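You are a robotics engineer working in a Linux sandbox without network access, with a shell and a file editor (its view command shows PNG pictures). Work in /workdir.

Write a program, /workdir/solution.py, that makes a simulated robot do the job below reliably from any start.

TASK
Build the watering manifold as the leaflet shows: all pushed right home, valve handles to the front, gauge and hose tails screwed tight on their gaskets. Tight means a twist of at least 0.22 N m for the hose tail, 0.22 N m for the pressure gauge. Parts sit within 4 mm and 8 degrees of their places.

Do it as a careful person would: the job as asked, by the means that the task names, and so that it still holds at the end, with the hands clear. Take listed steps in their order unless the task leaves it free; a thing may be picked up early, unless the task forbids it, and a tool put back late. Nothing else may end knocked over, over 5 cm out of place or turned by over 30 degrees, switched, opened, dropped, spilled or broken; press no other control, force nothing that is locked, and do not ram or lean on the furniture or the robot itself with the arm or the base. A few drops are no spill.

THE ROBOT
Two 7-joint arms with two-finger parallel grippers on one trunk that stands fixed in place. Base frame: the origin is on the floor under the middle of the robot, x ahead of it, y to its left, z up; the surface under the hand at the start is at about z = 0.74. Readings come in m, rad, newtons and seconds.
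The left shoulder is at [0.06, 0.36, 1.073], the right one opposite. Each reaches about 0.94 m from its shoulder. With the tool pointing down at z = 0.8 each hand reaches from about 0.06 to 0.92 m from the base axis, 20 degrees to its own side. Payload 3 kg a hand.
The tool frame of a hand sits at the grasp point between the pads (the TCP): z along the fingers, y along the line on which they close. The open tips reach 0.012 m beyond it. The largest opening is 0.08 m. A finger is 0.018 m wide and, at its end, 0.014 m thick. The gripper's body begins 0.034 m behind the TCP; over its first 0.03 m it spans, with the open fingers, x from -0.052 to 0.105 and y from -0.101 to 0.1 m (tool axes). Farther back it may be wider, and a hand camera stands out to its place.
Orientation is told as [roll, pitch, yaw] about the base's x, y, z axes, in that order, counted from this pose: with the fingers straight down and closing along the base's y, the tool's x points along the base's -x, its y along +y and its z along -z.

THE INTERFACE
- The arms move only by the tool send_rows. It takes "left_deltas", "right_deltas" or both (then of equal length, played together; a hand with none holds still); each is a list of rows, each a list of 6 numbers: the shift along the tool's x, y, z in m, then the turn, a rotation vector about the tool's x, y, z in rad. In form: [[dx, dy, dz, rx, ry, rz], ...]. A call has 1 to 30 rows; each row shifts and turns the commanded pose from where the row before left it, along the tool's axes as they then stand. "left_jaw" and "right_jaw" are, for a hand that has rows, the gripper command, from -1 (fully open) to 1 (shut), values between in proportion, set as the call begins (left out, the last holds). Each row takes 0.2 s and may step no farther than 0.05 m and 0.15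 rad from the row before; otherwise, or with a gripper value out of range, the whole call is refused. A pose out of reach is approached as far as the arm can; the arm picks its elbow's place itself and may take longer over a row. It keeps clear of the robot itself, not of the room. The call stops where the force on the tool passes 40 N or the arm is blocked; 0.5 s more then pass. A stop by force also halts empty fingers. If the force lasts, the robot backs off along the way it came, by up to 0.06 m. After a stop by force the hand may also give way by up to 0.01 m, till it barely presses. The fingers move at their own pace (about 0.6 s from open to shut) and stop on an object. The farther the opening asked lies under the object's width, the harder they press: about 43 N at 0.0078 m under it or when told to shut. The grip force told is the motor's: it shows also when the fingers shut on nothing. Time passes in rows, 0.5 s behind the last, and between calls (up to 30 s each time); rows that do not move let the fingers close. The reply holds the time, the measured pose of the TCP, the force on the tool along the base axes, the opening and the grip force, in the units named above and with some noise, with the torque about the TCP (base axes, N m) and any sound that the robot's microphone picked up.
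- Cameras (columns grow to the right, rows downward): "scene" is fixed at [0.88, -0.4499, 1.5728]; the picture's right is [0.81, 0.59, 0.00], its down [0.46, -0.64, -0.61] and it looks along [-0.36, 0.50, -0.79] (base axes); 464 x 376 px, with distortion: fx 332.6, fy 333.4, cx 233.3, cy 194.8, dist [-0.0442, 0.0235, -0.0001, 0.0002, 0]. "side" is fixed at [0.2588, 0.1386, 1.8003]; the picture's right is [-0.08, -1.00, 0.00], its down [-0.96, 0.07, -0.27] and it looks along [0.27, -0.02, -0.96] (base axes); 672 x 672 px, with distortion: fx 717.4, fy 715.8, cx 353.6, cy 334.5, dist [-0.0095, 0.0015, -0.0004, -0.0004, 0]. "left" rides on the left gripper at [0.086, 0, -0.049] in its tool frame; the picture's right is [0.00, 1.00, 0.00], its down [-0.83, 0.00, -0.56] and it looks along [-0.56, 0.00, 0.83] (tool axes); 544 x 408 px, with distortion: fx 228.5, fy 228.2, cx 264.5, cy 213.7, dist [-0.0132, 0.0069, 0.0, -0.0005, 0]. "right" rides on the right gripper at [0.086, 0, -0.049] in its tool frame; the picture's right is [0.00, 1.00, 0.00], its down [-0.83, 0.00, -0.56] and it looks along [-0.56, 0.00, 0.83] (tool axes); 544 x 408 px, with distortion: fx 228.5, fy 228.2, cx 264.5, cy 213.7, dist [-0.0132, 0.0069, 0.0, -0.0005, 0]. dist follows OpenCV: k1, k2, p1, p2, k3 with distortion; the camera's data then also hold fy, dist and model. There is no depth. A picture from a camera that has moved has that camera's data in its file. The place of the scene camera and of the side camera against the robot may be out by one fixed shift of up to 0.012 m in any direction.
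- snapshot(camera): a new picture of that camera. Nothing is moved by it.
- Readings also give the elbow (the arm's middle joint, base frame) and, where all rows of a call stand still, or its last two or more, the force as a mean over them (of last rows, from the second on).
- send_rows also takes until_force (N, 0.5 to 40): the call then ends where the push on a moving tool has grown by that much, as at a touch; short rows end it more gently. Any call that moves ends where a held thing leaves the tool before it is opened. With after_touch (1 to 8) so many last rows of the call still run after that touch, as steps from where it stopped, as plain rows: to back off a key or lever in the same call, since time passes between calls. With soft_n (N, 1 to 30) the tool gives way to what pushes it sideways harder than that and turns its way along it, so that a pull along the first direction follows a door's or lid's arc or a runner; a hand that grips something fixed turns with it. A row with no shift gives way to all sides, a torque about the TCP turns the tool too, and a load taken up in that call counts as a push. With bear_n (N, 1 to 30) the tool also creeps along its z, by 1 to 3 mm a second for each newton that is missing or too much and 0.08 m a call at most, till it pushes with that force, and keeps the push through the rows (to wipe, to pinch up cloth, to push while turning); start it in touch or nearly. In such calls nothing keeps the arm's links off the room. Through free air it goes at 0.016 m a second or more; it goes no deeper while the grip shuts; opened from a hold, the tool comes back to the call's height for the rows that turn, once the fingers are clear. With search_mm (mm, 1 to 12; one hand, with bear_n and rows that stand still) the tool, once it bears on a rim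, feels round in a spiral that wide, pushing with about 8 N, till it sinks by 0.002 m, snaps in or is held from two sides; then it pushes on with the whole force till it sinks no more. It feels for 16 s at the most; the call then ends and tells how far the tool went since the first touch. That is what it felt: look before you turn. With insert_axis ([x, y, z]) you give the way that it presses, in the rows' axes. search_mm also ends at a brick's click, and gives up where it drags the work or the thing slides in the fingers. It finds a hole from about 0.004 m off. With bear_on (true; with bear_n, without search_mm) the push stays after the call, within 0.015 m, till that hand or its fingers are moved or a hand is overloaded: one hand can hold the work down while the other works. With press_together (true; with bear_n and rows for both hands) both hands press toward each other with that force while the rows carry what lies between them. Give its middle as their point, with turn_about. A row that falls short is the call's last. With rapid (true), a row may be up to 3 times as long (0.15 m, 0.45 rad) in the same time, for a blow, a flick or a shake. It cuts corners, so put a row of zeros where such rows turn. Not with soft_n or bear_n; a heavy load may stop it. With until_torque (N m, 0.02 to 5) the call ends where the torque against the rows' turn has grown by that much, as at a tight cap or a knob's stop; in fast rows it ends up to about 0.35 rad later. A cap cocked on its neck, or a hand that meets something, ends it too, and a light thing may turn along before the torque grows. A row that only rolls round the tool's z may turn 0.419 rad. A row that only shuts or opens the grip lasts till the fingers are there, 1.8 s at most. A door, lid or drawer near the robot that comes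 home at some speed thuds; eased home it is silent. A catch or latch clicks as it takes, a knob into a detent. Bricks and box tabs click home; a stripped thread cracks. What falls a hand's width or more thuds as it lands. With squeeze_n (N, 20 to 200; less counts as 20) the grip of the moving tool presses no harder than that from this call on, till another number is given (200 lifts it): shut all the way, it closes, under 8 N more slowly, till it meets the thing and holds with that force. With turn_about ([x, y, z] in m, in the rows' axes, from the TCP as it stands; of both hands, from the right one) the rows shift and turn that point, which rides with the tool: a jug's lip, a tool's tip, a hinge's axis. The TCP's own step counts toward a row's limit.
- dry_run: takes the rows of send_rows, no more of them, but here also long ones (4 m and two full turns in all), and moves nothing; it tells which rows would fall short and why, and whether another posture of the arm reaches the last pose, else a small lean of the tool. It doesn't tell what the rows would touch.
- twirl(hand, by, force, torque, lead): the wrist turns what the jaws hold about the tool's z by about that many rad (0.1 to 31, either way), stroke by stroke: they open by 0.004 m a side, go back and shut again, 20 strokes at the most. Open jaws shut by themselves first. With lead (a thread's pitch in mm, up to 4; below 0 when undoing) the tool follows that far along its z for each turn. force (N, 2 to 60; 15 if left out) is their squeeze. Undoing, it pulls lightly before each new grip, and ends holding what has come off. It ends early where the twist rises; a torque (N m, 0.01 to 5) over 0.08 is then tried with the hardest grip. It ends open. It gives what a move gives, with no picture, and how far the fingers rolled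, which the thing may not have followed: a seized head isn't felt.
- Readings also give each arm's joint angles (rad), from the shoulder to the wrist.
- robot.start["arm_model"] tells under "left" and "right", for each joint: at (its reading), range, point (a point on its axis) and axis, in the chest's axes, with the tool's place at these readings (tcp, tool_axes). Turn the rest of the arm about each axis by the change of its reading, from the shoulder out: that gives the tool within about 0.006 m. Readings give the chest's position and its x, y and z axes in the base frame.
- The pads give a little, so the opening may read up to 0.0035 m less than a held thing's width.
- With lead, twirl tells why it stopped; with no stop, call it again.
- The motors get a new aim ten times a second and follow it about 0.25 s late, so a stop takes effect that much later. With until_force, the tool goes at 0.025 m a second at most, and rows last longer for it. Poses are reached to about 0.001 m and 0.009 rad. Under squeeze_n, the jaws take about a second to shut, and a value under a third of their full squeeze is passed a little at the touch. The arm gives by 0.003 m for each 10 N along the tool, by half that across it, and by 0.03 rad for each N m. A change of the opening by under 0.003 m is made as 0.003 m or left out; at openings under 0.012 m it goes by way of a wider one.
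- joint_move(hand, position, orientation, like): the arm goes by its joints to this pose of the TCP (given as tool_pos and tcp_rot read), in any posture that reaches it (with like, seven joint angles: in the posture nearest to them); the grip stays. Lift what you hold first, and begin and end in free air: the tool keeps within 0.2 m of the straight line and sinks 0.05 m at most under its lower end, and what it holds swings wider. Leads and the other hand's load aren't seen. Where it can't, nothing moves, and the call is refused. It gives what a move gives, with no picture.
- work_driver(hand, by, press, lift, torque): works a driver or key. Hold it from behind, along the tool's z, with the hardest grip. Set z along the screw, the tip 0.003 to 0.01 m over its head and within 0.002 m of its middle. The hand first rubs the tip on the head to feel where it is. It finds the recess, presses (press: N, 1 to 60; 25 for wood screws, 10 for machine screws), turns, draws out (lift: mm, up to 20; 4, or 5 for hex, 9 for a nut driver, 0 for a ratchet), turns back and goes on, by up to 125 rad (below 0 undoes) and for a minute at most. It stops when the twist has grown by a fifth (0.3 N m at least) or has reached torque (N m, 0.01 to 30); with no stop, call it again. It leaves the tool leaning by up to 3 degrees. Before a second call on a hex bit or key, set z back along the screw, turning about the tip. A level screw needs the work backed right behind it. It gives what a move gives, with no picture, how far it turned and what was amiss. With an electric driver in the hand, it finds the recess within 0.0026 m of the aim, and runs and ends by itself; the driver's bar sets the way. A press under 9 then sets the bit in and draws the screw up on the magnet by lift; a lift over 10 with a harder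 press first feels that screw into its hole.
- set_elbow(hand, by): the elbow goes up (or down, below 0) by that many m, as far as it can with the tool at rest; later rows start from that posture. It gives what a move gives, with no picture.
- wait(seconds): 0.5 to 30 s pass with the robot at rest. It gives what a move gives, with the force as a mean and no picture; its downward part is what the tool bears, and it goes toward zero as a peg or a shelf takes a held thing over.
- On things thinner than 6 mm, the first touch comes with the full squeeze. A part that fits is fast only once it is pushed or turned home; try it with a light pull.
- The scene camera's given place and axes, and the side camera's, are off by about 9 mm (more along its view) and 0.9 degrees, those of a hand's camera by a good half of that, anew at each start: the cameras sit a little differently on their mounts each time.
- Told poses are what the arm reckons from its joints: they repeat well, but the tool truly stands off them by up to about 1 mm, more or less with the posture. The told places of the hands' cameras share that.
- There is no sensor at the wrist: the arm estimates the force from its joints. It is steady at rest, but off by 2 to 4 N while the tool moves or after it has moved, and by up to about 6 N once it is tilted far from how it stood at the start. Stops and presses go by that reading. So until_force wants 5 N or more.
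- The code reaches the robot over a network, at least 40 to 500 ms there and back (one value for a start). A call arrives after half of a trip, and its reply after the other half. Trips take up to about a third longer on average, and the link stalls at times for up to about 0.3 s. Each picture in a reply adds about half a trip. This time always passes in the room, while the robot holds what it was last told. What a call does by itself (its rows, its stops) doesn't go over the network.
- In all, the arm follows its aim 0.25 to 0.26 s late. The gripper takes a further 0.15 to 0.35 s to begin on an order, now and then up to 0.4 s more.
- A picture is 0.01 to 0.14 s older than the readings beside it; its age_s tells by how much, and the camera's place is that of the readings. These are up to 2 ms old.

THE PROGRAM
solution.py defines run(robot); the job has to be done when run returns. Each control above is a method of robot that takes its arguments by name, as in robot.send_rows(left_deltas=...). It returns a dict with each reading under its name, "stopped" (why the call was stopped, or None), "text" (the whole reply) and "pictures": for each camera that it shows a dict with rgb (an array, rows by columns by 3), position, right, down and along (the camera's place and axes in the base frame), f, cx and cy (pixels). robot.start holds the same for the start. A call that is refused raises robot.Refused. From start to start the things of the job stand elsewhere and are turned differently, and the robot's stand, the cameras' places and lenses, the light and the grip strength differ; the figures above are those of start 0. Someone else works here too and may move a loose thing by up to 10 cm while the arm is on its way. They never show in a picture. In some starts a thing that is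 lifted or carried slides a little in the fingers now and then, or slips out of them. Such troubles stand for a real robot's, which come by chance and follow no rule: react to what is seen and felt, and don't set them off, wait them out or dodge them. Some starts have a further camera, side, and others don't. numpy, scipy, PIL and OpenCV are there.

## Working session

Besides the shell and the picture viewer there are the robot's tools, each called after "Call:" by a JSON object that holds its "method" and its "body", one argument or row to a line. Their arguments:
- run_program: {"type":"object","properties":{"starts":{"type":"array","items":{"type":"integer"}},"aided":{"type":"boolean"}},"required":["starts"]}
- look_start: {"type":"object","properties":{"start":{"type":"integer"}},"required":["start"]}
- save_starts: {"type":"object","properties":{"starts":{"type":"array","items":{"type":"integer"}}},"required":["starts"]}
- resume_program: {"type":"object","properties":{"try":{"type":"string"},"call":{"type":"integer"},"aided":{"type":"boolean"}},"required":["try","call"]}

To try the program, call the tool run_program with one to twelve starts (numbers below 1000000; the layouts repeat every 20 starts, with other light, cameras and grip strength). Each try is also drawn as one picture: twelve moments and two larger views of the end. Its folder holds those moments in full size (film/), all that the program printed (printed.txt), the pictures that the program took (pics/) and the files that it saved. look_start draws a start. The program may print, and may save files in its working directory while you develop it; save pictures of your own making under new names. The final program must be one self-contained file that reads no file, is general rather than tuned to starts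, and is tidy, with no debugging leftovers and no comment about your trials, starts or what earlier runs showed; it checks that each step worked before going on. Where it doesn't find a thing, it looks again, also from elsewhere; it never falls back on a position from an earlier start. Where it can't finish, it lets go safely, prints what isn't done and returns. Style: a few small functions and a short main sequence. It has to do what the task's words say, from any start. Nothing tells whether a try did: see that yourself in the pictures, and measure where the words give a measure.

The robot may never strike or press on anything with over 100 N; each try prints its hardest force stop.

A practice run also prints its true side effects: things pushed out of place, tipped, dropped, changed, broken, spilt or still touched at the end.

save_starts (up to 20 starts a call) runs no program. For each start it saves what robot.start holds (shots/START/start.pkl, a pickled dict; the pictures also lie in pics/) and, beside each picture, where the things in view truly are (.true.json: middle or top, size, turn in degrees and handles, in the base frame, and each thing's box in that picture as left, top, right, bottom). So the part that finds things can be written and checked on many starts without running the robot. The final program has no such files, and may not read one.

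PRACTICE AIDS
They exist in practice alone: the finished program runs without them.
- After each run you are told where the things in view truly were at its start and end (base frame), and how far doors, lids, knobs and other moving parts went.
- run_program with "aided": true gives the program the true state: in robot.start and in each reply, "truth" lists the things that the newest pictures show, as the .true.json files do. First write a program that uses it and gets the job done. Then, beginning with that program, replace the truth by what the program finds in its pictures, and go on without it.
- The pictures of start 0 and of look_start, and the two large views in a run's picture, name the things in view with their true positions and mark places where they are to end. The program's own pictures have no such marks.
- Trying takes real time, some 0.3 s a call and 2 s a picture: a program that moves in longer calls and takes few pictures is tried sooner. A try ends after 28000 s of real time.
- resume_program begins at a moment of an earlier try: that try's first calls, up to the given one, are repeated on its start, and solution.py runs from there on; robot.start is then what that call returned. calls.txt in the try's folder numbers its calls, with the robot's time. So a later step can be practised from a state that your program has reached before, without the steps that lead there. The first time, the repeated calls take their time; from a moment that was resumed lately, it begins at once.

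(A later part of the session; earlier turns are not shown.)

```bash
cd /workdir; cat src/c_view.py src/d_arm.py
```

```text
# ---------------------------------------------------------------- pictures

def hand_boxes(opening):
    """The hand as boxes in the tool frame, the fingers first."""
    boxes = []
    for side in (-1, 1):
        for thick, back, front in ((0.015, -0.009, 0.012), (0.026, -0.034, -0.009)):
            near, far = sorted(side * (opening / 2 + np.array([0, thick])))
            boxes.append([(-0.0095, near, back), (0.0095, far, front)])
    return np.array(boxes + [[(-0.022, -0.101, -0.1), (0.022, 0.101, -0.034)],
                             [(-0.032, -0.101, -0.15), (0.032, 0.101, -0.06)],
                             [(-0.052, -0.017, -0.08), (-0.02, 0.017, -0.044)],
                             [(0.02, -0.016, -0.1), (0.11, 0.016, -0.047)],
                             [(-0.046, -0.046, -0.26), (0.046, 0.046, -0.1)]])


def corners(boxes):
    return np.array([corner for box in boxes for corner in itertools.product(*box.T)])


def log_colour(rgb):
    r, g, b = np.moveaxis(np.log(rgb + 4), -1, 0)
    return np.stack([(r + g + b) / 3, r - g, b - g], -1)


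class Camera:
    """What is learnt about a hand camera: how it sits on its mount and how it shows the table's green."""

    def __init__(self):
        self.mount, self.green = np.zeros(6), None

    def learn_green(self, views):
        spots = np.array(list(itertools.product(np.arange(0.32, 0.75, 0.01), np.arange(-0.4, 0.5, 0.01), [TABLE])))
        seen = np.vstack([log_colour(v.sample(v.rgb, v.project(spots[v.shows(spots)]))) for v in views])
        tint = seen[:, 1] + seen[:, 2]
        self.green = np.median(seen[tint < np.percentile(tint, 85)], axis=0)


class View:
    """A picture from a hand camera."""

    def __init__(self, picture, camera, tool, opening):
        self.picture, self.camera = picture, camera
        u, _, vt = np.linalg.svd(np.stack([picture['right'], picture['down'], picture['along']], 1))
        self.told = Pose(np.array(picture['position']), u @ vt)
        self.rgb = cv2.GaussianBlur(picture['rgb'].astype(np.float32), (0, 0), 0.8)
        self.tones = self.rgb @ np.float32([[0.33, -1.2, 0.8], [0.34, 2.4, 0.0], [0.33, -1.2, -0.8]])
        self.tool, self.opening, self.cached = tool, opening, {}

    @property
    def pose(self):
        return self.told @ Pose(self.camera.mount[3:], turn(self.camera.mount[:3]))

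    def project(self, points):
        p, lens = self.pose.inverse() @ points, self.picture
        x, y = [np.clip(p[..., k] / np.maximum(p[..., 2], 1e-3), -3, 3) for k in (0, 1)]
        k1, k2, p1, p2, k3 = lens['dist']
        r = x * x + y * y
        gain = 1 + np.minimum(r, 3) * (k1 + np.minimum(r, 3) * k2)
        return np.stack([lens['f'] * (x * gain + 2 * p1 * x * y + p2 * (r + 2 * x * x)) + lens['cx'],
                         lens['fy'] * (y * gain + p1 * (r + 2 * y * y) + 2 * p2 * x * y) + lens['cy']], -1)

    @staticmethod
    def sample(image, pixels):
        if pixels.size == 0:
            return np.zeros(pixels.shape[:-1] + image.shape[2:], np.float32)
        grid = pixels.astype(np.float32).reshape(len(pixels), -1, 2)
        return cv2.remap(image, grid, None, cv2.INTER_LINEAR).reshape(pixels.shape[:-1] + image.shape[2:])

    def open_view(self):
        """1 where the hand itself is not in the way."""
        key = ('open', *self.camera.mount)
        if key not in self.cached:
            mask = np.ones(self.rgb.shape[:2], np.float32)
            for box in hand_boxes(self.opening)[:5]:
                pixels = self.project(self.tool @ corners([box]))
                cv2.fillConvexPoly(mask, cv2.convexHull(np.round(pixels).astype(np.int32)), 0)
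            size = 7 if self.camera.mount.any() else 31
            self.cached[key] = cv2.erode(mask, np.ones((size, size)), borderValue=0)
        return self.cached[key]

    def shows(self, points):
        return self.sample(self.open_view(), self.project(points)) > 0.99

    def paints(self):
        """For each pixel, how likely each paint is."""
        if 'paints' not in self.cached:
            colour, like = log_colour(self.rgb) - self.camera.green, []
            for first, last, spread, lightness in PAINTS.values():
                run, tint = np.subtract(last, first), colour[..., 1:] - first
                beside = tint - np.clip(tint @ run / (run @ run), 0, 1)[..., None] * run
                beyond = colour[..., 0] - np.clip(colour[..., 0], *lightness)
                like.append((1 + (beside ** 2).sum(-1) / spread ** 2 / 6 + (beyond / 0.35) ** 2) ** -4)
            self.cached['paints'] = np.moveaxis(like / (sum(like) + 0.01), 0, -1).astype(np.float32, order='C')
        return self.cached['paints']

    def edges_near(self, points, directions, reach):
        """The picture's edges within reach (pixels) of a contour: pixel, normal and strength of each."""
        pixels = self.project(points)
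        along = unit(self.project(points + directions * 0.0005) - pixels)
        normals = along[:, ::-1] * [1, -1]
        offsets = np.arange(-reach - 1.5, reach + 1.6, 0.5)
        lines = pixels[:, None] + offsets[:, None] * normals[:, None]
        tones = sum(self.sample(self.tones, lines + k * along[:, None]) for k in (-1, 0, 1)) / 3
        slope = np.linalg.norm(tones[:, 4:] - tones[:, :-4], axis=-1) / (tones[..., 0].mean(1, keepdims=True) + 25)
        left, middle, right = slope[:, :-2], slope[:, 1:-1], slope[:, 2:]
        offsets = offsets[3:-3]
        peaks = np.minimum(middle, 0.25) * ((middle >= left) & (middle > right)) * np.exp(-0.5 * (offsets / reach) ** 2)
        best = (np.arange(len(points)), peaks.argmax(1))
        fine = 0.25 * (left - right)[best] / np.minimum((left + right - 2 * middle)[best], -1e-6)
        found = pixels + (offsets[best[1]] + np.clip(fine, -0.25, 0.25))[:, None] * normals
        return found, normals, np.where(peaks[best] > 0, np.clip(middle[best] / 0.12 - 0.25, 0, 1), 0)


def fit_edges(views, shapes, place, values, spread, reaches=(4, 3, 2, 1.5)):
    """Adjusts values till the shapes, at the poses that place(values) gives, lie on the pictures' edges.

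    spread tells how far off each value may be. Returns the values and the share of the contours that was met.
    """
    first = np.array(values, float)
    steps, met = np.zeros(len(first)), 0.0
    for reach in reaches:
        matches = []
        for (k, pose), view in itertools.product(enumerate(place(first + steps * spread)), views):
            points, directions = shapes[k].contour(pose.inverse() @ view.pose.pos)
            shown = view.shows(pose @ points)
            if shown.sum() > 5:
                matches.append((view, k, points[shown],
                                *view.edges_near(pose @ points[shown], directions[shown] @ pose.rot.T, reach)))
        if not matches:
            break
        weights = np.concatenate([match[-1] for match in matches])

        def misses(steps):
            poses = place(first + steps * spread)
            return np.concatenate([((view.project(poses[k] @ points) - found) * normals).sum(1)
                                   for view, k, points, found, normals, _ in matches])

        def residuals(steps):
            miss = misses(steps) / (0.25 * reach)
            return np.r_[np.sign(miss) * np.sqrt(weights * np.log1p(miss ** 2)), steps]

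        steps = least_squares(residuals, steps, max_nfev=12).x
        met = np.mean(weights * (np.abs(misses(steps)) < 1))
    place(first + steps * spread)
    return first + steps * spread, met
# ---------------------------------------------------------------- arms

DOWN = Pose(np.zeros(3), np.diag([-1.0, 1.0, -1.0]))
OPEN = 0.08


def hand(position, yaw=0.0, pitch=0.0):
    """A pose of the tool. Its fingers close level; a positive pitch lifts its camera."""
    return frame(*position, yaw, pitch) @ DOWN


def rotation_between(first, second):
    return Rotation.from_matrix(second @ np.swapaxes(first, -1, -2)).as_rotvec()


class Linkage:
    """The kinematics of one arm, for many postures at once."""

    def __init__(self, model, chest):
        self.at, self.range = np.array(model['at']), np.array(model['range']).T
        self.points, self.axes = chest @ model['point'], unit(np.array(model['axis']) @ chest.rot.T)
        self.tool = chest @ Pose(np.array(model['tcp']), Rotation.from_matrix(np.transpose(model['tool_axes'])).as_matrix())

    def forward(self, angles):
        """The tool's position and rotation, and a point and the direction of each joint's axis."""
        rot, shift, points, axes = np.tile(np.eye(3), (len(angles), 1, 1)), 0, [], []
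        for point, axis, angle in zip(self.points, self.axes, (angles - self.at).T):
            points.append(rot @ point + shift)
            axes.append(rot @ axis)
            rot = rot @ turn(np.outer(angle, axis))
            shift = points[-1] - rot @ point
        return rot @ self.tool.pos + shift, rot @ self.tool.rot, np.stack(points, 1), np.stack(axes, 1)

    def solve(self, poses, seeds=None):
        """Joint angles for each pose, and their slack to the limits (below 0: out of reach).

        Without seeds to set out from, the elbow stays up.
        """
        goal, facing = np.array([p.pos for p in poses]), np.array([p.rot for p in poses])
        angles, freedom, middle = seeds, np.ones(7), self.range.mean(0)
        if seeds is None:
            wrist = goal - 0.2 * facing[..., 2] - self.points[0]
            angles, freedom[2] = np.tile([0.0, 0.3, 0.0, 2.0, 0.0, 0.85, 0.0], (len(poses), 1)), 0
            angles[:, 0] = self.axes[0, 2] * np.arctan2(wrist[:, 1], wrist[:, 0])
            _, rot, _, axes = self.forward(angles)
            angles[:, 6] = (rotation_between(rot, facing) * axes[:, 6]).sum(1)
        for _ in range(20 if seeds is None else 50):
            position, rot, points, axes = self.forward(angles)
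            error = np.c_[goal - position, 0.3 * rotation_between(rot, facing)]
            rates = np.concatenate([np.cross(axes, position[:, None] - points), 0.3 * axes], -1) * freedom[:, None]
            push = np.linalg.solve(np.swapaxes(rates, 1, 2) @ rates + 1e-4 * np.eye(6), error[..., None])
            step = (rates @ push)[..., 0]
            angles = wrap(angles + step / np.maximum(np.abs(step).max(1, keepdims=True) / 0.3, 1) - middle) + middle
        slack = np.minimum(angles - self.range[0], self.range[1] - angles)
        slack[:, 3] = np.minimum(slack[:, 3], angles[:, 3] - 0.5)
        return angles, np.where(np.linalg.norm(error, axis=1) < 0.001, slack.min(1), -1)


class Arm:
    """One arm with its gripper and camera. The arms share one dict of the newest readings."""

    def __init__(self, robot, name, readings):
        self.robot, self.name, self.readings = robot, name, readings
        self.side, self.camera = (1 if name == 'left' else -1), Camera()
        chest = Pose(np.array(readings['chest position']), np.transpose(readings['chest axes']))
        self.linkage = Linkage(readings['arm_model'][name], chest)
        self.aim, self.load = self.pose, None

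    def read(self, what):
        return np.array(self.readings[f'{self.name}_{what}'])

    @property
    def pose(self):
        return Pose(self.read('tool_pos'), Rotation.from_euler('xyz', self.read('tcp_rot')).as_matrix()) @ DOWN

    def call(self, control, **arguments):
        """Uses a control that leaves the tool at a pose of its own; returns why it stopped, if it did."""
        self.readings.update(getattr(self.robot, control)(**arguments))
        self.aim = self.pose
        return self.readings['stopped']

    def rows(self, poses):
        steps = [a.inverse() @ b for a, b in zip([self.aim] + poses, poses)]
        return [np.r_[step.pos, Rotation.from_matrix(step.rot).as_rotvec()].tolist() for step in steps]

    def follow(self, poses, opening=None, **options):
        """Plays one row for each pose. Tells whether the tool got to the last one."""
        if opening is not None:
            options[f'{self.name}_jaw'] = float(np.clip(1 - 2 * opening / OPEN, -1, 1))
        for first in range(0, len(poses), 30):
            part = poses[first:first + 30]
            stopped = self.call('send_rows', **{f'{self.name}_deltas': self.rows(part)}, **options)
            shift, twist = self.aim.pos - part[-1].pos, rotation_between(part[-1].rot, self.aim.rot)
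            if stopped or np.linalg.norm(shift) > 0.004 or np.linalg.norm(twist) > 0.04:
                return False
            self.aim = Pose(part[-1].pos + shift / 2, turn(twist / 2) @ part[-1].rot)
        return True

    def try_move(self, goal, pace=0.04, **options):
        """Goes straight to goal, by at most pace a row."""
        shift, twist = goal.pos - self.aim.pos, rotation_between(self.aim.rot, goal.rot)
        count = int(max(np.linalg.norm(shift) / pace, np.linalg.norm(twist) / 0.13)) + 1
        return self.follow([Pose(self.aim.pos + shift * part, turn(twist * part) @ self.aim.rot)
                            for part in np.arange(1, count + 1) / count], **options)

    def move(self, goal, pace=0.04, **options):
        if not self.try_move(goal, pace, **options):
            raise Trouble(f'the {self.name} hand did not get there: {self.readings["stopped"] or "it fell short"}')

    def settle(self, goal, within=0.0004):
        """Corrects the position till it is as close as asked."""
        self.move(goal, 0.01)
        for _ in range(8):
            if np.linalg.norm(self.pose.pos - goal.pos) > within:
                self.move(goal)

    def jaws(self, opening, **options):
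        self.follow([self.aim], opening, **options)
        return float(self.read('width'))

    def route(self, goal):
        """A path to goal that the joints can follow, and the posture, elbow up, in which it ends."""
        (posture,), _ = self.linkage.solve([goal])
        positions, rots, _, _ = self.linkage.forward(np.linspace(self.read('joint angles'), posture, 200))
        positions[:, 2] = np.linspace(self.aim.pos[2], goal.pos[2], 200)
        turns = np.linalg.norm(rotation_between(rots[:-1], rots[1:]), axis=1)
        rows = np.cumsum(np.maximum(np.linalg.norm(np.diff(positions, axis=0), axis=1) / 0.035, turns / 0.11))
        inner = [Pose(positions[k], rots[k]) for k in np.searchsorted(rows, np.arange(1, rows[-1]))]
        return [self.aim, *inner, goal], posture

    def swing(self, path, posture, opening=None):
        """Follows a route through free air; where the arm gets tangled, it ends the way by its joints."""
        if self.follow(path[1:], opening) and np.abs(self.read('joint angles') - posture).max() < 0.9:
            return
        if self.readings['stopped']:
            raise Trouble(f'the {self.name} hand was stopped on its way: {self.readings["stopped"]}')
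        goal = path[-1]
        self.try_move(self.aim.raised(1.08))
        self.call('joint_move', hand=self.name, position=goal.raised(1.08).pos.tolist(), like=posture.tolist(),
                  orientation=Rotation.from_matrix(goal.rot @ DOWN.rot).as_euler('xyz').tolist())
        self.move(goal)

    def reaches(self, path):
        """Asks the robot whether the tool can go straight from pose to pose."""
        return 'short' not in self.robot.dry_run(**{f'{self.name}_deltas': self.rows(path)})['text']

    def look(self):
        picture = self.robot.snapshot(camera=self.name)['pictures'][self.name]
        return View(picture, self.camera, self.pose, float(self.read('width')))
```

```bash
cd /workdir; cat src/e_find.py src/f_bench.py
```

```text
# ---------------------------------------------------------------- finding things

@dataclass(eq=False)
class Thing:
    name: str
    pose: Pose
    fitted: bool = False

    @property
    def shape(self):
        return SHAPES[self.name]

    @property
    def middle(self):
        return self.pose @ self.shape.inside.mean(0)

    @property
    def skin(self):
        return self.pose @ self.shape.skin


class Evidence:
    """For each small cell of the space over the table: how much of each paint the views see in it."""
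    CELL, LOW, COUNT, RIM = 0.004, np.array([0.16, -0.6, TABLE + 0.002]), (200, 330, 21), 70

    def __init__(self, views):
        self.ground = self.LOW + np.moveaxis(np.indices((*self.COUNT[:2], 1)), 0, -1)[:, :, 0] * self.CELL
        layers = []
        for level in range(self.COUNT[2]):
            points, seen, count = self.ground + UP * level * self.CELL, 0, 0.3
            for view in views:
                pixels = view.project(points)
                shown = view.sample(view.open_view(), pixels)[..., None]
                seen, count = seen + shown * view.sample(view.paints(), pixels), count + shown
            layers.append(np.moveaxis(seen / count, -1, 0))
        self.paint = np.pad(np.stack(layers, 1), [(0, 0), (0, 0), (self.RIM,) * 2, (self.RIM,) * 2])
        self.paint[HUES['table']] = np.minimum(self.paint[HUES['table']] / 0.3, 1)  # a few views tell that a cell is empty

    def empty(self):
        return self.paint[HUES['table'], :, self.RIM:-self.RIM, self.RIM:-self.RIM] > 0.5

    def mean(self, points, colours):
        """The mean of those paints at those points, for each shift of the points over the table."""
        cells = np.round((points - UP * self.LOW[2]) / self.CELL).astype(int) + [self.RIM, self.RIM, 0]
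        kept = (points[:, 2] > TABLE) & (cells[:, 2] < self.COUNT[2])
        return sum(self.paint[colour, z, x:x + self.COUNT[0], y:y + self.COUNT[1]]
                   for (x, y, z), colour in zip(cells[kept], colours[kept])) / kept.sum()

    def scores(self, shape, pose):
        own, beside = [self.mean(pose @ points, shape.colours(points)) for points in (shape.inside, shape.around)]
        hollow, free = [self.mean(pose @ points, np.full(len(points), HUES['table']))
                        for points in (shape.inside, shape.around)]
        return own - 0.4 * beside + 0.5 * (free - hollow)

    def candidates(self, name, poses, others):
        """Likely places for such a thing that are clear of the others, with their scores, the best first."""
        scores = np.array([self.scores(SHAPES[name], pose) - 0.1 * (pose.axis[2] < 0.9) for pose in poses])
        tilts = np.array([round(pose.axis[2], 2) for pose in poses])
        for _ in range(200):
            choice, *cell = np.unravel_index(scores.argmax(), scores.shape)
            spot, score = self.ground[tuple(cell)], scores.max()
            if score < 0.3:
                return
            thing = Thing(name, poses[choice].moved(spot * [1, 1, 0]))
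            scores[np.ix_(tilts == tilts[choice], *[range(max(k - 3, 0), min(k + 4, n)) for k, n in zip(cell, self.COUNT)])] = 0
            if not any(overlap(thing, other) for other in others):
                yield score, thing


def overlap(thing, other):
    return np.mean(other.shape.distance(other.pose.inverse() @ thing.pose @ thing.shape.inside) < 0.001) > 0.08


def resting_poses(name):
    """The ways in which a part may rest on the table with its middle over the origin, upright first."""
    shape, yaws = SHAPES[name], np.arange(12) * np.pi / 6
    poses = [frame(yaw=yaw) for yaw in (yaws if 'valve' in name else [0])]
    for tilt, roll in LYING.get(name.split()[-1], []):
        poses += [frame(yaw=yaw, pitch=deg(tilt)) @ frame(yaw=deg(roll)) for yaw in (yaws if tilt < 180 else [0])]
    return [grounded(shape, pose.moved(-(pose @ shape.inside.mean(0)))) for pose in poses]


def grounded(shape, pose):
    return pose.moved(UP * (TABLE - (pose @ shape.edges[:, :3])[:, 2].min()))


def nudged(pose, values):
    """The pose after a shift and a turn about its own origin, in base axes."""
    return Pose(pose.pos + values[:3], turn(values[3:]) @ pose.rot)


def calibrate(arm, views, things):
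    """Finds how the arm's camera sits on its mount, and with it the true places of things that stand on the table."""
    def place(values):
        arm.camera.mount = values[:6]
        return [nudged(thing.pose, np.r_[x, y, 0, 0, 0, yaw]) for thing, (x, y, yaw) in zip(things, values[6:].reshape(-1, 3))]

    spread = np.r_[[0.01] * 3, [0.006] * 3, [0.008, 0.008, 0.04] * len(things)]
    values, met = fit_edges(views, [thing.shape for thing in things], place, np.r_[arm.camera.mount, 0 * spread[6:]],
                            spread, (14, 11, 8, 6, 4, 3, 2, 1.5, 1.5))
    for thing, pose in zip(things, place(values)):
        thing.pose = pose
    return met


def refine(thing, views, reaches=(4, 3, 2, 1.5), spread=(0.004, 0.004, 0, 0, 0, 0.3)):
    """Lays a thing on the edges in the views that show it best. Returns the share of its contours that was met."""
    def place(values):
        return [Pose(middle + values[:3], turn(values[3:])) @ thing.pose.moved(-middle)]

    upright = thing.pose.axis[2] > 0.9
    middle = thing.pose.pos if upright else thing.middle
    spread = np.multiply(spread, [1, 1, 1, 1, 1, 'valve' in thing.name or not upright])
    views = sorted(views, key=lambda view: np.linalg.norm(view.pose.pos - middle) + (not view.shows(thing.middle[None])[0]))[:6]
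    values, met = fit_edges(views, [thing.shape], place, np.zeros(6), spread, reaches)
    thing.pose = place(values)[0]
    return met
# ---------------------------------------------------------------- the table and what stands on it

# The parts in the leaflet's order, each with its place on the manifold.
LEAFLET = [('stop end', frame(y=-0.194, z=0.036, yaw=deg(-90), pitch=deg(90))),
           *[('riser', frame(y=y, z=0.055)) for y in SOCKETS],
           *[(name, frame(y=y, z=0.101, yaw=np.pi))
             for name, y in zip(('red valve', 'blue valve', 'yellow valve', 'adaptor'), SOCKETS)],
           *[('gasket', frame(y=y, z=z)) for y, z in zip(SOCKETS, (0.165, 0.165, 0.165, 0.139))],
           *[('hose tail', frame(y=y, z=0.1665)) for y in SOCKETS[:3]],
           ('gauge', frame(y=SOCKETS[3], z=0.1405))]


class Bench:
    """The two arms and what is known about the table: its fixtures, the parts, and clutter that is in the way."""

    def __init__(self, robot):
        readings = dict(robot.start)
        self.arms = [Arm(robot, name, readings) for name in ('left', 'right')]
        self.fixtures, self.parts, self.surveys = [], [], 0
        self.clutter = self.spots = np.zeros((0, 3))

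    def other(self, arm):
        return self.arms[arm is self.arms[0]]

    def loose(self, name=None):
        return [part for part in self.parts if not part.fitted and name in (None, part.name)]

    def points(self, without=()):
        """Points on everything that a hand could touch."""
        return np.vstack([self.clutter] + [thing.skin for thing in self.fixtures + self.parts if thing not in without])

    def find_fixtures(self, evidence):
        """Finds the manifold and the strip of pegs, roughly."""
        self.fixtures = []
        for name, yaws in (('manifold', range(-20, 21, 2)), ('peg strip', range(-90, 90, 4))):
            _, thing = next(evidence.candidates(name, [frame(z=TABLE, yaw=deg(yaw)) for yaw in yaws], self.fixtures), (0, None))
            if thing is None:
                raise Trouble(f'the {name} is not in sight')
            self.fixtures.append(thing)

    def find_parts(self, evidence, views):
        """Finds the parts that are not fitted yet: gaskets on their pegs, then bright parts, then dull ones."""
        self.parts = [part for part in self.parts if part.fitted]
        rings = [Thing('gasket', self.fixtures[1].pose @ peg) for peg in PEGS]
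        self.parts += [ring for ring in rings if darkness(ring, views) > 0.4]
        wanted = [name for name, _ in LEAFLET]
        for part in self.parts:
            if part.name in wanted:
                wanted.remove(part.name)
        for dull in (False, True):
            rated = [(score + refine(thing, views), thing)
                     for name in sorted(set(wanted)) if dull == (name in ('adaptor', 'stop end', 'gasket'))
                     for score, thing in itertools.islice(
                         evidence.candidates(name, resting_poses(name), self.fixtures + self.parts), wanted.count(name) + 2)]
            for rating, thing in sorted(rated, key=lambda pair: -pair[0]):
                if rating > 1 and thing.name in wanted and not any(overlap(thing, part) for part in self.parts):
                    wanted.remove(thing.name)
                    self.parts.append(thing)

    def map_table(self, evidence):
        """Notes the spots of bare table. Whatever else hides the table is clutter, as tall as a leaning leaflet."""
        ground, empty = evidence.ground, evidence.empty()
        _, patches = cv2.connectedComponents(empty[0].astype(np.uint8))
        bare = patches == np.bincount(patches[empty[0]]).argmax()
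        self.spots, self.clutter = ground[distance_transform_edt(bare) * evidence.CELL > 0.05][::7], np.zeros((0, 3))
        known = cKDTree(self.points()[:, :2]).query(ground[..., :2], distance_upper_bound=0.03)[0] < 1
        hidden = np.maximum.accumulate(bare, axis=0) & ~bare & ~known
        hidden = cv2.morphologyEx(hidden.astype(np.uint8), cv2.MORPH_OPEN, np.ones((5, 5)))
        slope = 0.05 + 1.8 * cv2.dilate(np.cumsum(hidden, axis=0) * evidence.CELL, np.ones((1, 21)))
        heights = hidden * np.where(empty.any(0), empty.argmax(0) * evidence.CELL + 0.01, np.minimum(slope, 0.28))
        shell = [(heights > z) & (cv2.erode(heights, np.ones((7, 7))) < z + 0.012) for z in np.arange(24) * 0.012]
        self.clutter = np.vstack([ground[::3, ::3][layer[::3, ::3]] + UP * k * 0.012 for k, layer in enumerate(shell)])


def darkness(ring, views):
    """How much darker a gasket's place is than the wood beside it, in the median view."""
    angles = np.arange(24) * np.pi / 12
    circle = np.c_[np.cos(angles), np.sin(angles), 0 * angles]
    shares = []
    for view in views:
        if view.shows(ring.pose @ (circle * 0.02)).all():
            own, peg = [np.median(view.sample(view.rgb, view.project(ring.pose @ (circle * radius + UP * 0.001))))
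                        for radius in (0.015, 0.006)]
            shares.append(1 - own / max(peg, 1))
    return np.median(shares) if shares else 0
```

```bash
cd /workdir; cat src/g_plan.py src/h_look.py
```

```text
# ---------------------------------------------------------------- planning

@dataclass
class Kind:
    """How a part is handled: where over its foot it is gripped, its width there, and how far it goes on."""
    height: float
    width: float
    depth: float


KINDS = {'end': Kind(0.022, 0.032, 0.022), 'riser': Kind(0.058, 0.026, 0.0275), 'valve': Kind(0.05, 0.04, 0.024),
         'adaptor': Kind(0.028, 0.036, 0.024), 'gasket': Kind(0.004, 0.034, 0.014), 'tail': Kind(0.018, 0.034, 0.0105),
         'gauge': Kind(0.046, 0.05, 0.0105)}
PITCHES = deg([0, -15, 15, -27, 27, 42, 55])
SPINS = [frame(yaw=yaw) for yaw in deg(np.arange(0, 360, 15))]
PLAY = 0.016  # by this much the jaws are wider than a part when they come and go
TOUCH = 0.0022  # a smaller gap counts as touching
SHIFT_COST = 5


def kind(name):
    return KINDS[name.split()[-1]]


@dataclass
class Plan:
    """An arm takes a thing by a grip (the tool in the thing's frame) and brings it to a goal."""
    cost: float
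    arm: Arm
    thing: Thing
    grip: Pose
    goal: Pose

    def poses(self):
        return way_in(self.thing.pose @ self.grip, UP) + way_in(self.goal @ self.grip, way_out(self.goal))


def way_out(goal):
    return goal.axis if goal.pos[2] > TABLE + 0.03 else UP


def way_in(pose, way):
    """The poses on the way to a pose, the last first: from above, and then against that way."""
    return [pose.moved(way * out + UP * up) for out, up in ((0, 0), (0.02, 0), (0.045, 0), (0.045, 0.04), (0.045, 0.08))]


def lowest(pose, boxes):
    return (pose @ corners(boxes))[:, 2].min() - TABLE


def clearance(poses, boxes, *clouds):
    """For each pose of the tool and each cloud of points: how far the tool's boxes stay from it, up to 2 cm."""
    points, owners = np.vstack(clouds), np.repeat(np.arange(len(clouds)), [len(cloud) for cloud in clouds])
    low, high = boxes[:, 0].min(0) - 0.02, boxes[:, 1].max(0) + 0.02
    gaps = np.full((len(poses), len(clouds)), 0.02)
    for pose, row in zip(poses, gaps):
        local = pose.inverse() @ points
        near = np.flatnonzero((local[:, 0] > low[0]) & (local[:, 0] < high[0]))
        near = near[((local[near] > low) & (local[near] < high)).all(1)]
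        beyond = np.maximum(boxes[:, None, 0] - local[near], local[near] - boxes[:, None, 1])
        np.minimum.at(row, owners[near], beyond.max(-1).min(0))
    return gaps


def crowding(gaps):
    """The cost of such gaps: the first is that to what is fixed, the others are to parts that could be shifted."""
    if gaps[0] < TOUCH:
        return np.inf
    return SHIFT_COST * np.sum(gaps < TOUCH) + 3 * max(1 - gaps[gaps >= TOUCH].min() / 0.012, 0) ** 2


def costs(arm, poses, way, boxes, clouds):
    """How awkward each pose is for the arm, when it comes in against that way; infinite where it can't."""
    keys = np.round([np.r_[pose.pos * 10, pose.rot.ravel()] for pose in poses], 2) + 0.0
    _, first, back = np.unique(keys, axis=0, return_index=True, return_inverse=True)
    poses, cost = [poses[k] for k in first], np.full(len(first), np.inf)
    angles, slack = arm.linkage.solve(poses)
    slack = np.minimum(slack, arm.linkage.solve([pose.moved(way * 0.04 + UP * 0.06) for pose in poses])[1])
    elbow_room = cKDTree(np.vstack(clouds)).query(arm.linkage.forward(angles)[2][:, 5])[0]
    clouds = [cloud[np.linalg.norm(cloud - poses[0].pos, axis=1) < 0.36] for cloud in clouds]
    for k in np.flatnonzero((slack > 0.04) & (elbow_room > 0.075)):
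        if lowest(poses[k], boxes) > 0.001:
            cost[k] = (crowding(clearance(way_in(poses[k], way), boxes, *clouds).min(0)) + np.pi - poses[k].tilt
                       + 0.1 * abs(angles[k, 6]) + 2 * max(1 - slack[k] / 0.4, 0) ** 2)
    return cost[back.ravel()]


def grips(thing, pitches):
    """The ways to take a thing: poses of the tool in the thing's frame."""
    point, axis = thing.pose @ (UP * kind(thing.name).height), thing.pose.axis
    if abs(axis[2]) < 0.9:
        yaws = np.arctan2(axis[1], axis[0]) + deg([0, 180])
    elif 'valve' in thing.name:
        yaws = thing.pose.yaw + deg([-30, -15, 0, 15, 30, 150, 165, 180, 195, 210])
    else:
        yaws = thing.pose.yaw + deg(np.arange(0, 360, 30 if thing.name == 'gasket' else 15))
    levels = [0.002 - lowest(hand([0, 0, 0], 0, pitch), hand_boxes(OPEN)) for pitch in pitches]
    return [thing.pose.inverse() @ hand(point, yaw, pitch).raised(level)
            for yaw in yaws for pitch, level in zip(pitches, levels)]


def best_plan(bench, arms, things, goals, pitches=PITCHES, limit=np.inf):
    """The least awkward way to bring one of the things to one of the goals, or None if it costs more than limit."""
    best = None
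    for choice in (pitches[:1], pitches[1:]):
        for arm, thing in itertools.product(arms, things) if len(choice) else ():
            options, boxes = grips(thing, choice), hand_boxes(kind(thing.name).width + PLAY)
            others = [part for part in bench.loose() if part is not thing]
            skins = [part.skin for part in others]
            taking = costs(arm, [thing.pose @ grip for grip in options], UP, boxes, [bench.points(others), *skins])
            usable = np.flatnonzero(taking < limit)
            if len(usable):
                placing = costs(arm, [goal @ options[k] for k in usable for goal in goals], way_out(goals[0]), boxes,
                                [bench.points(bench.loose()), *skins])
                total = taking[usable, None] + placing.reshape(len(usable), -1)
                k, goal = np.unravel_index(total.argmin(), total.shape)
                if total.min() < limit:
                    best, limit = Plan(total.min(), arm, thing, options[usable[k]], goals[goal]), total.min()
        if limit < 1.3:
            break
    return best


def blockers(bench, poses, opening, but=None):
    """The loose parts that the hand would touch at those poses."""
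    return [part for part in bench.loose()
            if part is not but and clearance(poses, hand_boxes(opening), part.skin).min() < TOUCH]


def free_spots(bench, thing, busy):
    """A few spots with room around them, off the busy poses of a hand, by preference in reach of both arms."""
    spots = bench.spots[:, :2]
    room = cKDTree(np.vstack([bench.points()] + [pose @ corners(hand_boxes(OPEN)) for pose in busy])[:, :2]).query(spots)[0]
    reach = np.array([np.linalg.norm(spots - arm.linkage.points[0, :2], axis=1) for arm in bench.arms])
    merit = np.minimum(room, 0.1) - 0.4 * np.maximum(reach.max(0) - 0.74, 0) - 0.4 * np.maximum(0.36 - reach.min(0), 0)
    merit = np.where(room > 0.05, merit - 0.02 * np.linalg.norm(spots - thing.middle[:2], axis=1), -np.inf)
    for _ in range(4):
        best = spots[merit.argmax()]
        if np.isfinite(merit.max()):
            yield np.r_[best, 0]
        merit[np.linalg.norm(spots - best, axis=1) < 0.1] = -np.inf


def plan_aside(bench, thing, busy=()):
    """A plan for putting a thing on a free spot, as nearly upright as the hand can turn it; None if there is none."""
    centred = thing.pose.moved(-thing.middle)
    hinge = unit(np.cross(centred.axis + X * 1e-6, UP))
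    swings = [centred.tilt] + [swing for swing in deg([87, 76, 0]) if swing < centred.tilt - 0.01]
    for swing, spot in itertools.product(swings, list(free_spots(bench, thing, busy))):
        turned = grounded(thing.shape, Pose(spot * 0, turn(hinge * swing)) @ centred)
        plan = best_plan(bench, bench.arms, [thing], [(spin @ turned).moved(spot + UP * 0.001) for spin in SPINS],
                         limit=SHIFT_COST)
        if plan:
            return plan
    return None


def holding_width(stem):
    return 0.036 if 'valve' in stem.name else 0.046


def hold_path(bench, arm, stem, nut):
    """The way on which an arm, camera down, comes to hold a valve by its handle or the adaptor by its foot.

    It stays under the other hand, which twirls the nut. Returns the cost and the poses; these are None if there is no way.
    """
    front, boxes = bench.fixtures[0].pose.yaw, hand_boxes(holding_width(stem))
    if 'valve' in stem.name:
        point, yaws = frame(*stem.pose.pos, front) @ (-0.0355, 0, 0.0175), (0, 10, -10)
    else:
        point, yaws = stem.pose @ (0, 0, 0.006), (15, 25, 35, 45, 60, 75, 90)
    tool = nut.pose @ hand(UP * kind(nut.name).height)
    twirling = [tool @ (np.hypot(*np.abs(box[:, :2]).max(0)) * part * spin.rot[0] + UP * box[1, 2])
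                for box in hand_boxes(kind(nut.name).width + 0.008) for part in (0.6, 0.8, 1) for spin in SPINS]
    clouds = [np.vstack([bench.points(bench.loose()), nut.skin, twirling])] + [part.skin for part in bench.loose()]
    options = []
    for yaw, pitch in itertools.product(yaws, (-62, -66, -70, -74, -77)):
        hold = hand(point, front + deg(yaw), deg(pitch))
        path = [hold.moved(-hold.axis * (0.008 + out)) for out in (0.11, 0.07, 0.035, 0.015, 0)]
        options.append((crowding(clearance(path, boxes, *clouds).min(0)) + abs(yaw) / 200, path))
    for cost, path in sorted(options, key=lambda option: option[0]):
        path = [hand(path[0].pos + [-0.02, 0.15 * arm.side, 0.08], front, deg(-30))] + path
        if np.isfinite(cost) and arm.reaches(path):
            return cost, path
    return np.inf, None
# ---------------------------------------------------------------- getting about and looking

# Where the left hand looks from (x, y, yaw, pitch); the right one mirrors it.
OUTLOOKS = ((0.4, 0.42, 0, 0.35), (0.62, 0.4, 0, 0.55), (0.7, 0.26, -1.3, 0.55), (0.62, 0.1, 0, 0.55), (0.4, 0.14, 0, 0.35))
CAMERA_AT, CAMERA_ALONG = np.array([0.086, 0, -0.049]), np.array([-0.56, 0, 0.83])
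NEAR, FAR = (4, 3, 2, 1.5), (16, 12, 8, 5, 3, 2, 1.5)  # how far, in pixels, edges are sought in each round of a fit


def cross(bench, arm, goal, opening=None):
    """Takes the hand up, across and down to goal, no higher than it takes to stay clear of everything."""
    path, posture = arm.route(goal)
    reach = 0.06 if arm.load else 0.012
    boxes = np.vstack([hand_boxes(OPEN), [[(-reach, -0.06, -0.034), (reach, 0.06, reach)]]])
    points = bench.points(without=[arm.load])
    for level in np.arange(0.84, 1.1, 0.02):
        raised = [pose.raised(level) for pose in path]
        if min(lowest(pose, boxes) for pose in raised) > 0.085 and clearance(raised, boxes, points).min() > 0.015:
            break
    if level > arm.aim.pos[2]:
        arm.move(raised[0])
    arm.swing(raised, posture, opening)
    if level > goal.pos[2]:
        arm.move(goal)


def park(bench, arm):
    goal = hand([0.33, 0.56 * arm.side, 1.08])
    if np.linalg.norm(arm.aim.pos - goal.pos) > 0.02:
        cross(bench, arm, goal)


def travel(bench, arm, goal, opening=None):
    park(bench, bench.other(arm))
    cross(bench, arm, goal, opening)


def look_from(bench, arm, choices):
    """For each list of poses, a view from the first one that is in easy reach and clear."""
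    views = []
    for poses in choices:
        good = (arm.linkage.solve(poses)[1] > 0.15) & (clearance(poses, hand_boxes(OPEN), bench.points())[:, 0] > 0.015)
        if good.any():
            travel(bench, arm, poses[good.argmax()], OPEN)
            views.append(arm.look())
    return views


def aimed(point, yaw, pitch, distance):
    """The pose of the tool in which its camera looks at a point."""
    tool = hand([0, 0, 0], yaw, pitch)
    return tool.moved(point - tool @ (CAMERA_AT + distance * CAMERA_ALONG))


def learn_camera(bench, arm):
    """Looks at the manifold and the strip from several sides to learn how the camera sits. Returns the views."""
    middle, views = bench.fixtures[1].pose.pos + [0.04, 0, 0.02], []
    for further in (0, 0.03, 0.06):
        views += look_from(bench, arm, [
            [aimed(middle + Y * aside * arm.side, yaw * less * arm.side, pitch, 0.21 + further)
             for aside in (0, 0.05, 0.1, 0.15) for less in (1, 0.8)]
            for yaw, pitch in ((1, 0), (0, 0), (0, 0.6), (-1.3, 0.15), (-2.6, 0.3))])
        if calibrate(arm, views, bench.fixtures) > 0.55:
            return views
        arm.camera.mount = np.zeros(6)
        bench.find_fixtures(Evidence(views))
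    raise Trouble(f'the {arm.name} camera does not show the manifold as it should be')


def survey(bench):
    """Looks over the whole table, each time from somewhat other places, and takes stock."""
    views, shift = [], (0, 0.4, -0.4)[bench.surveys % 3]
    bench.surveys += 1
    for arm in bench.arms:
        own = look_from(bench, arm, [[hand([x, y * arm.side, 1.04], (yaw + more) * arm.side, pitch) for more in (shift, 0)]
                                     for x, y, yaw, pitch in OUTLOOKS])
        arm.camera.learn_green(own)
        views += own
    evidence = Evidence(views)
    if not all(arm.camera.mount.any() for arm in bench.arms):
        bench.find_fixtures(evidence)
        bench.map_table(evidence)
        for arm in reversed(bench.arms):
            views += learn_camera(bench, arm)
        evidence = Evidence(views)
    bench.find_parts(evidence, views)
    bench.map_table(evidence)


def check_unmoved(bench, view):
    """Makes sure that the view shows no bare table where a loose part is thought to be."""
    for part in bench.loose():
        points = part.pose @ part.shape.inside
        points = points[view.shows(points) & (np.linalg.norm(points - view.pose.pos, axis=1) < 0.3)]
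        if len(points) > 40 and view.sample(view.paints(), view.project(points))[:, HUES['table']].mean() > 0.5:
            raise Trouble(f'the {part.name} is not where it was')


def locate(thing, views, spread):
    """Lays a thing on its edges in the views, seeking further off if they are not where they were expected."""
    expected = thing.pose
    for reaches in (NEAR, FAR):
        if refine(thing, views, reaches, spread) > 0.35:
            return
        thing.pose = expected
    raise Trouble(f'the {thing.name} is not seen where it should be')


def grip_seen(view, thing, grip):
    """The grip on a held thing: as it was, unless the view clearly shows that the thing has slid or turned."""
    def held(values):
        x, z, pitch, spin = values
        return frame(x, 0, z, pitch=pitch) @ grip.inverse() @ frame(yaw=spin)

    spread = np.array([0.002, 0.002, 0.04, 0.1 * ('valve' in thing.name)])
    (near, kept), (far, met) = [fit_edges([view], [thing.shape], lambda values: [view.tool @ held(values)], np.zeros(4),
                                          spread * wider, reaches) for reaches, wider in ((NEAR, 1), (FAR, 4))]
    return held(far).inverse() if met > max(kept + 0.12, 0.35) else held(near * (np.hypot(*near[:2]) > 0.003)).inverse()
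```

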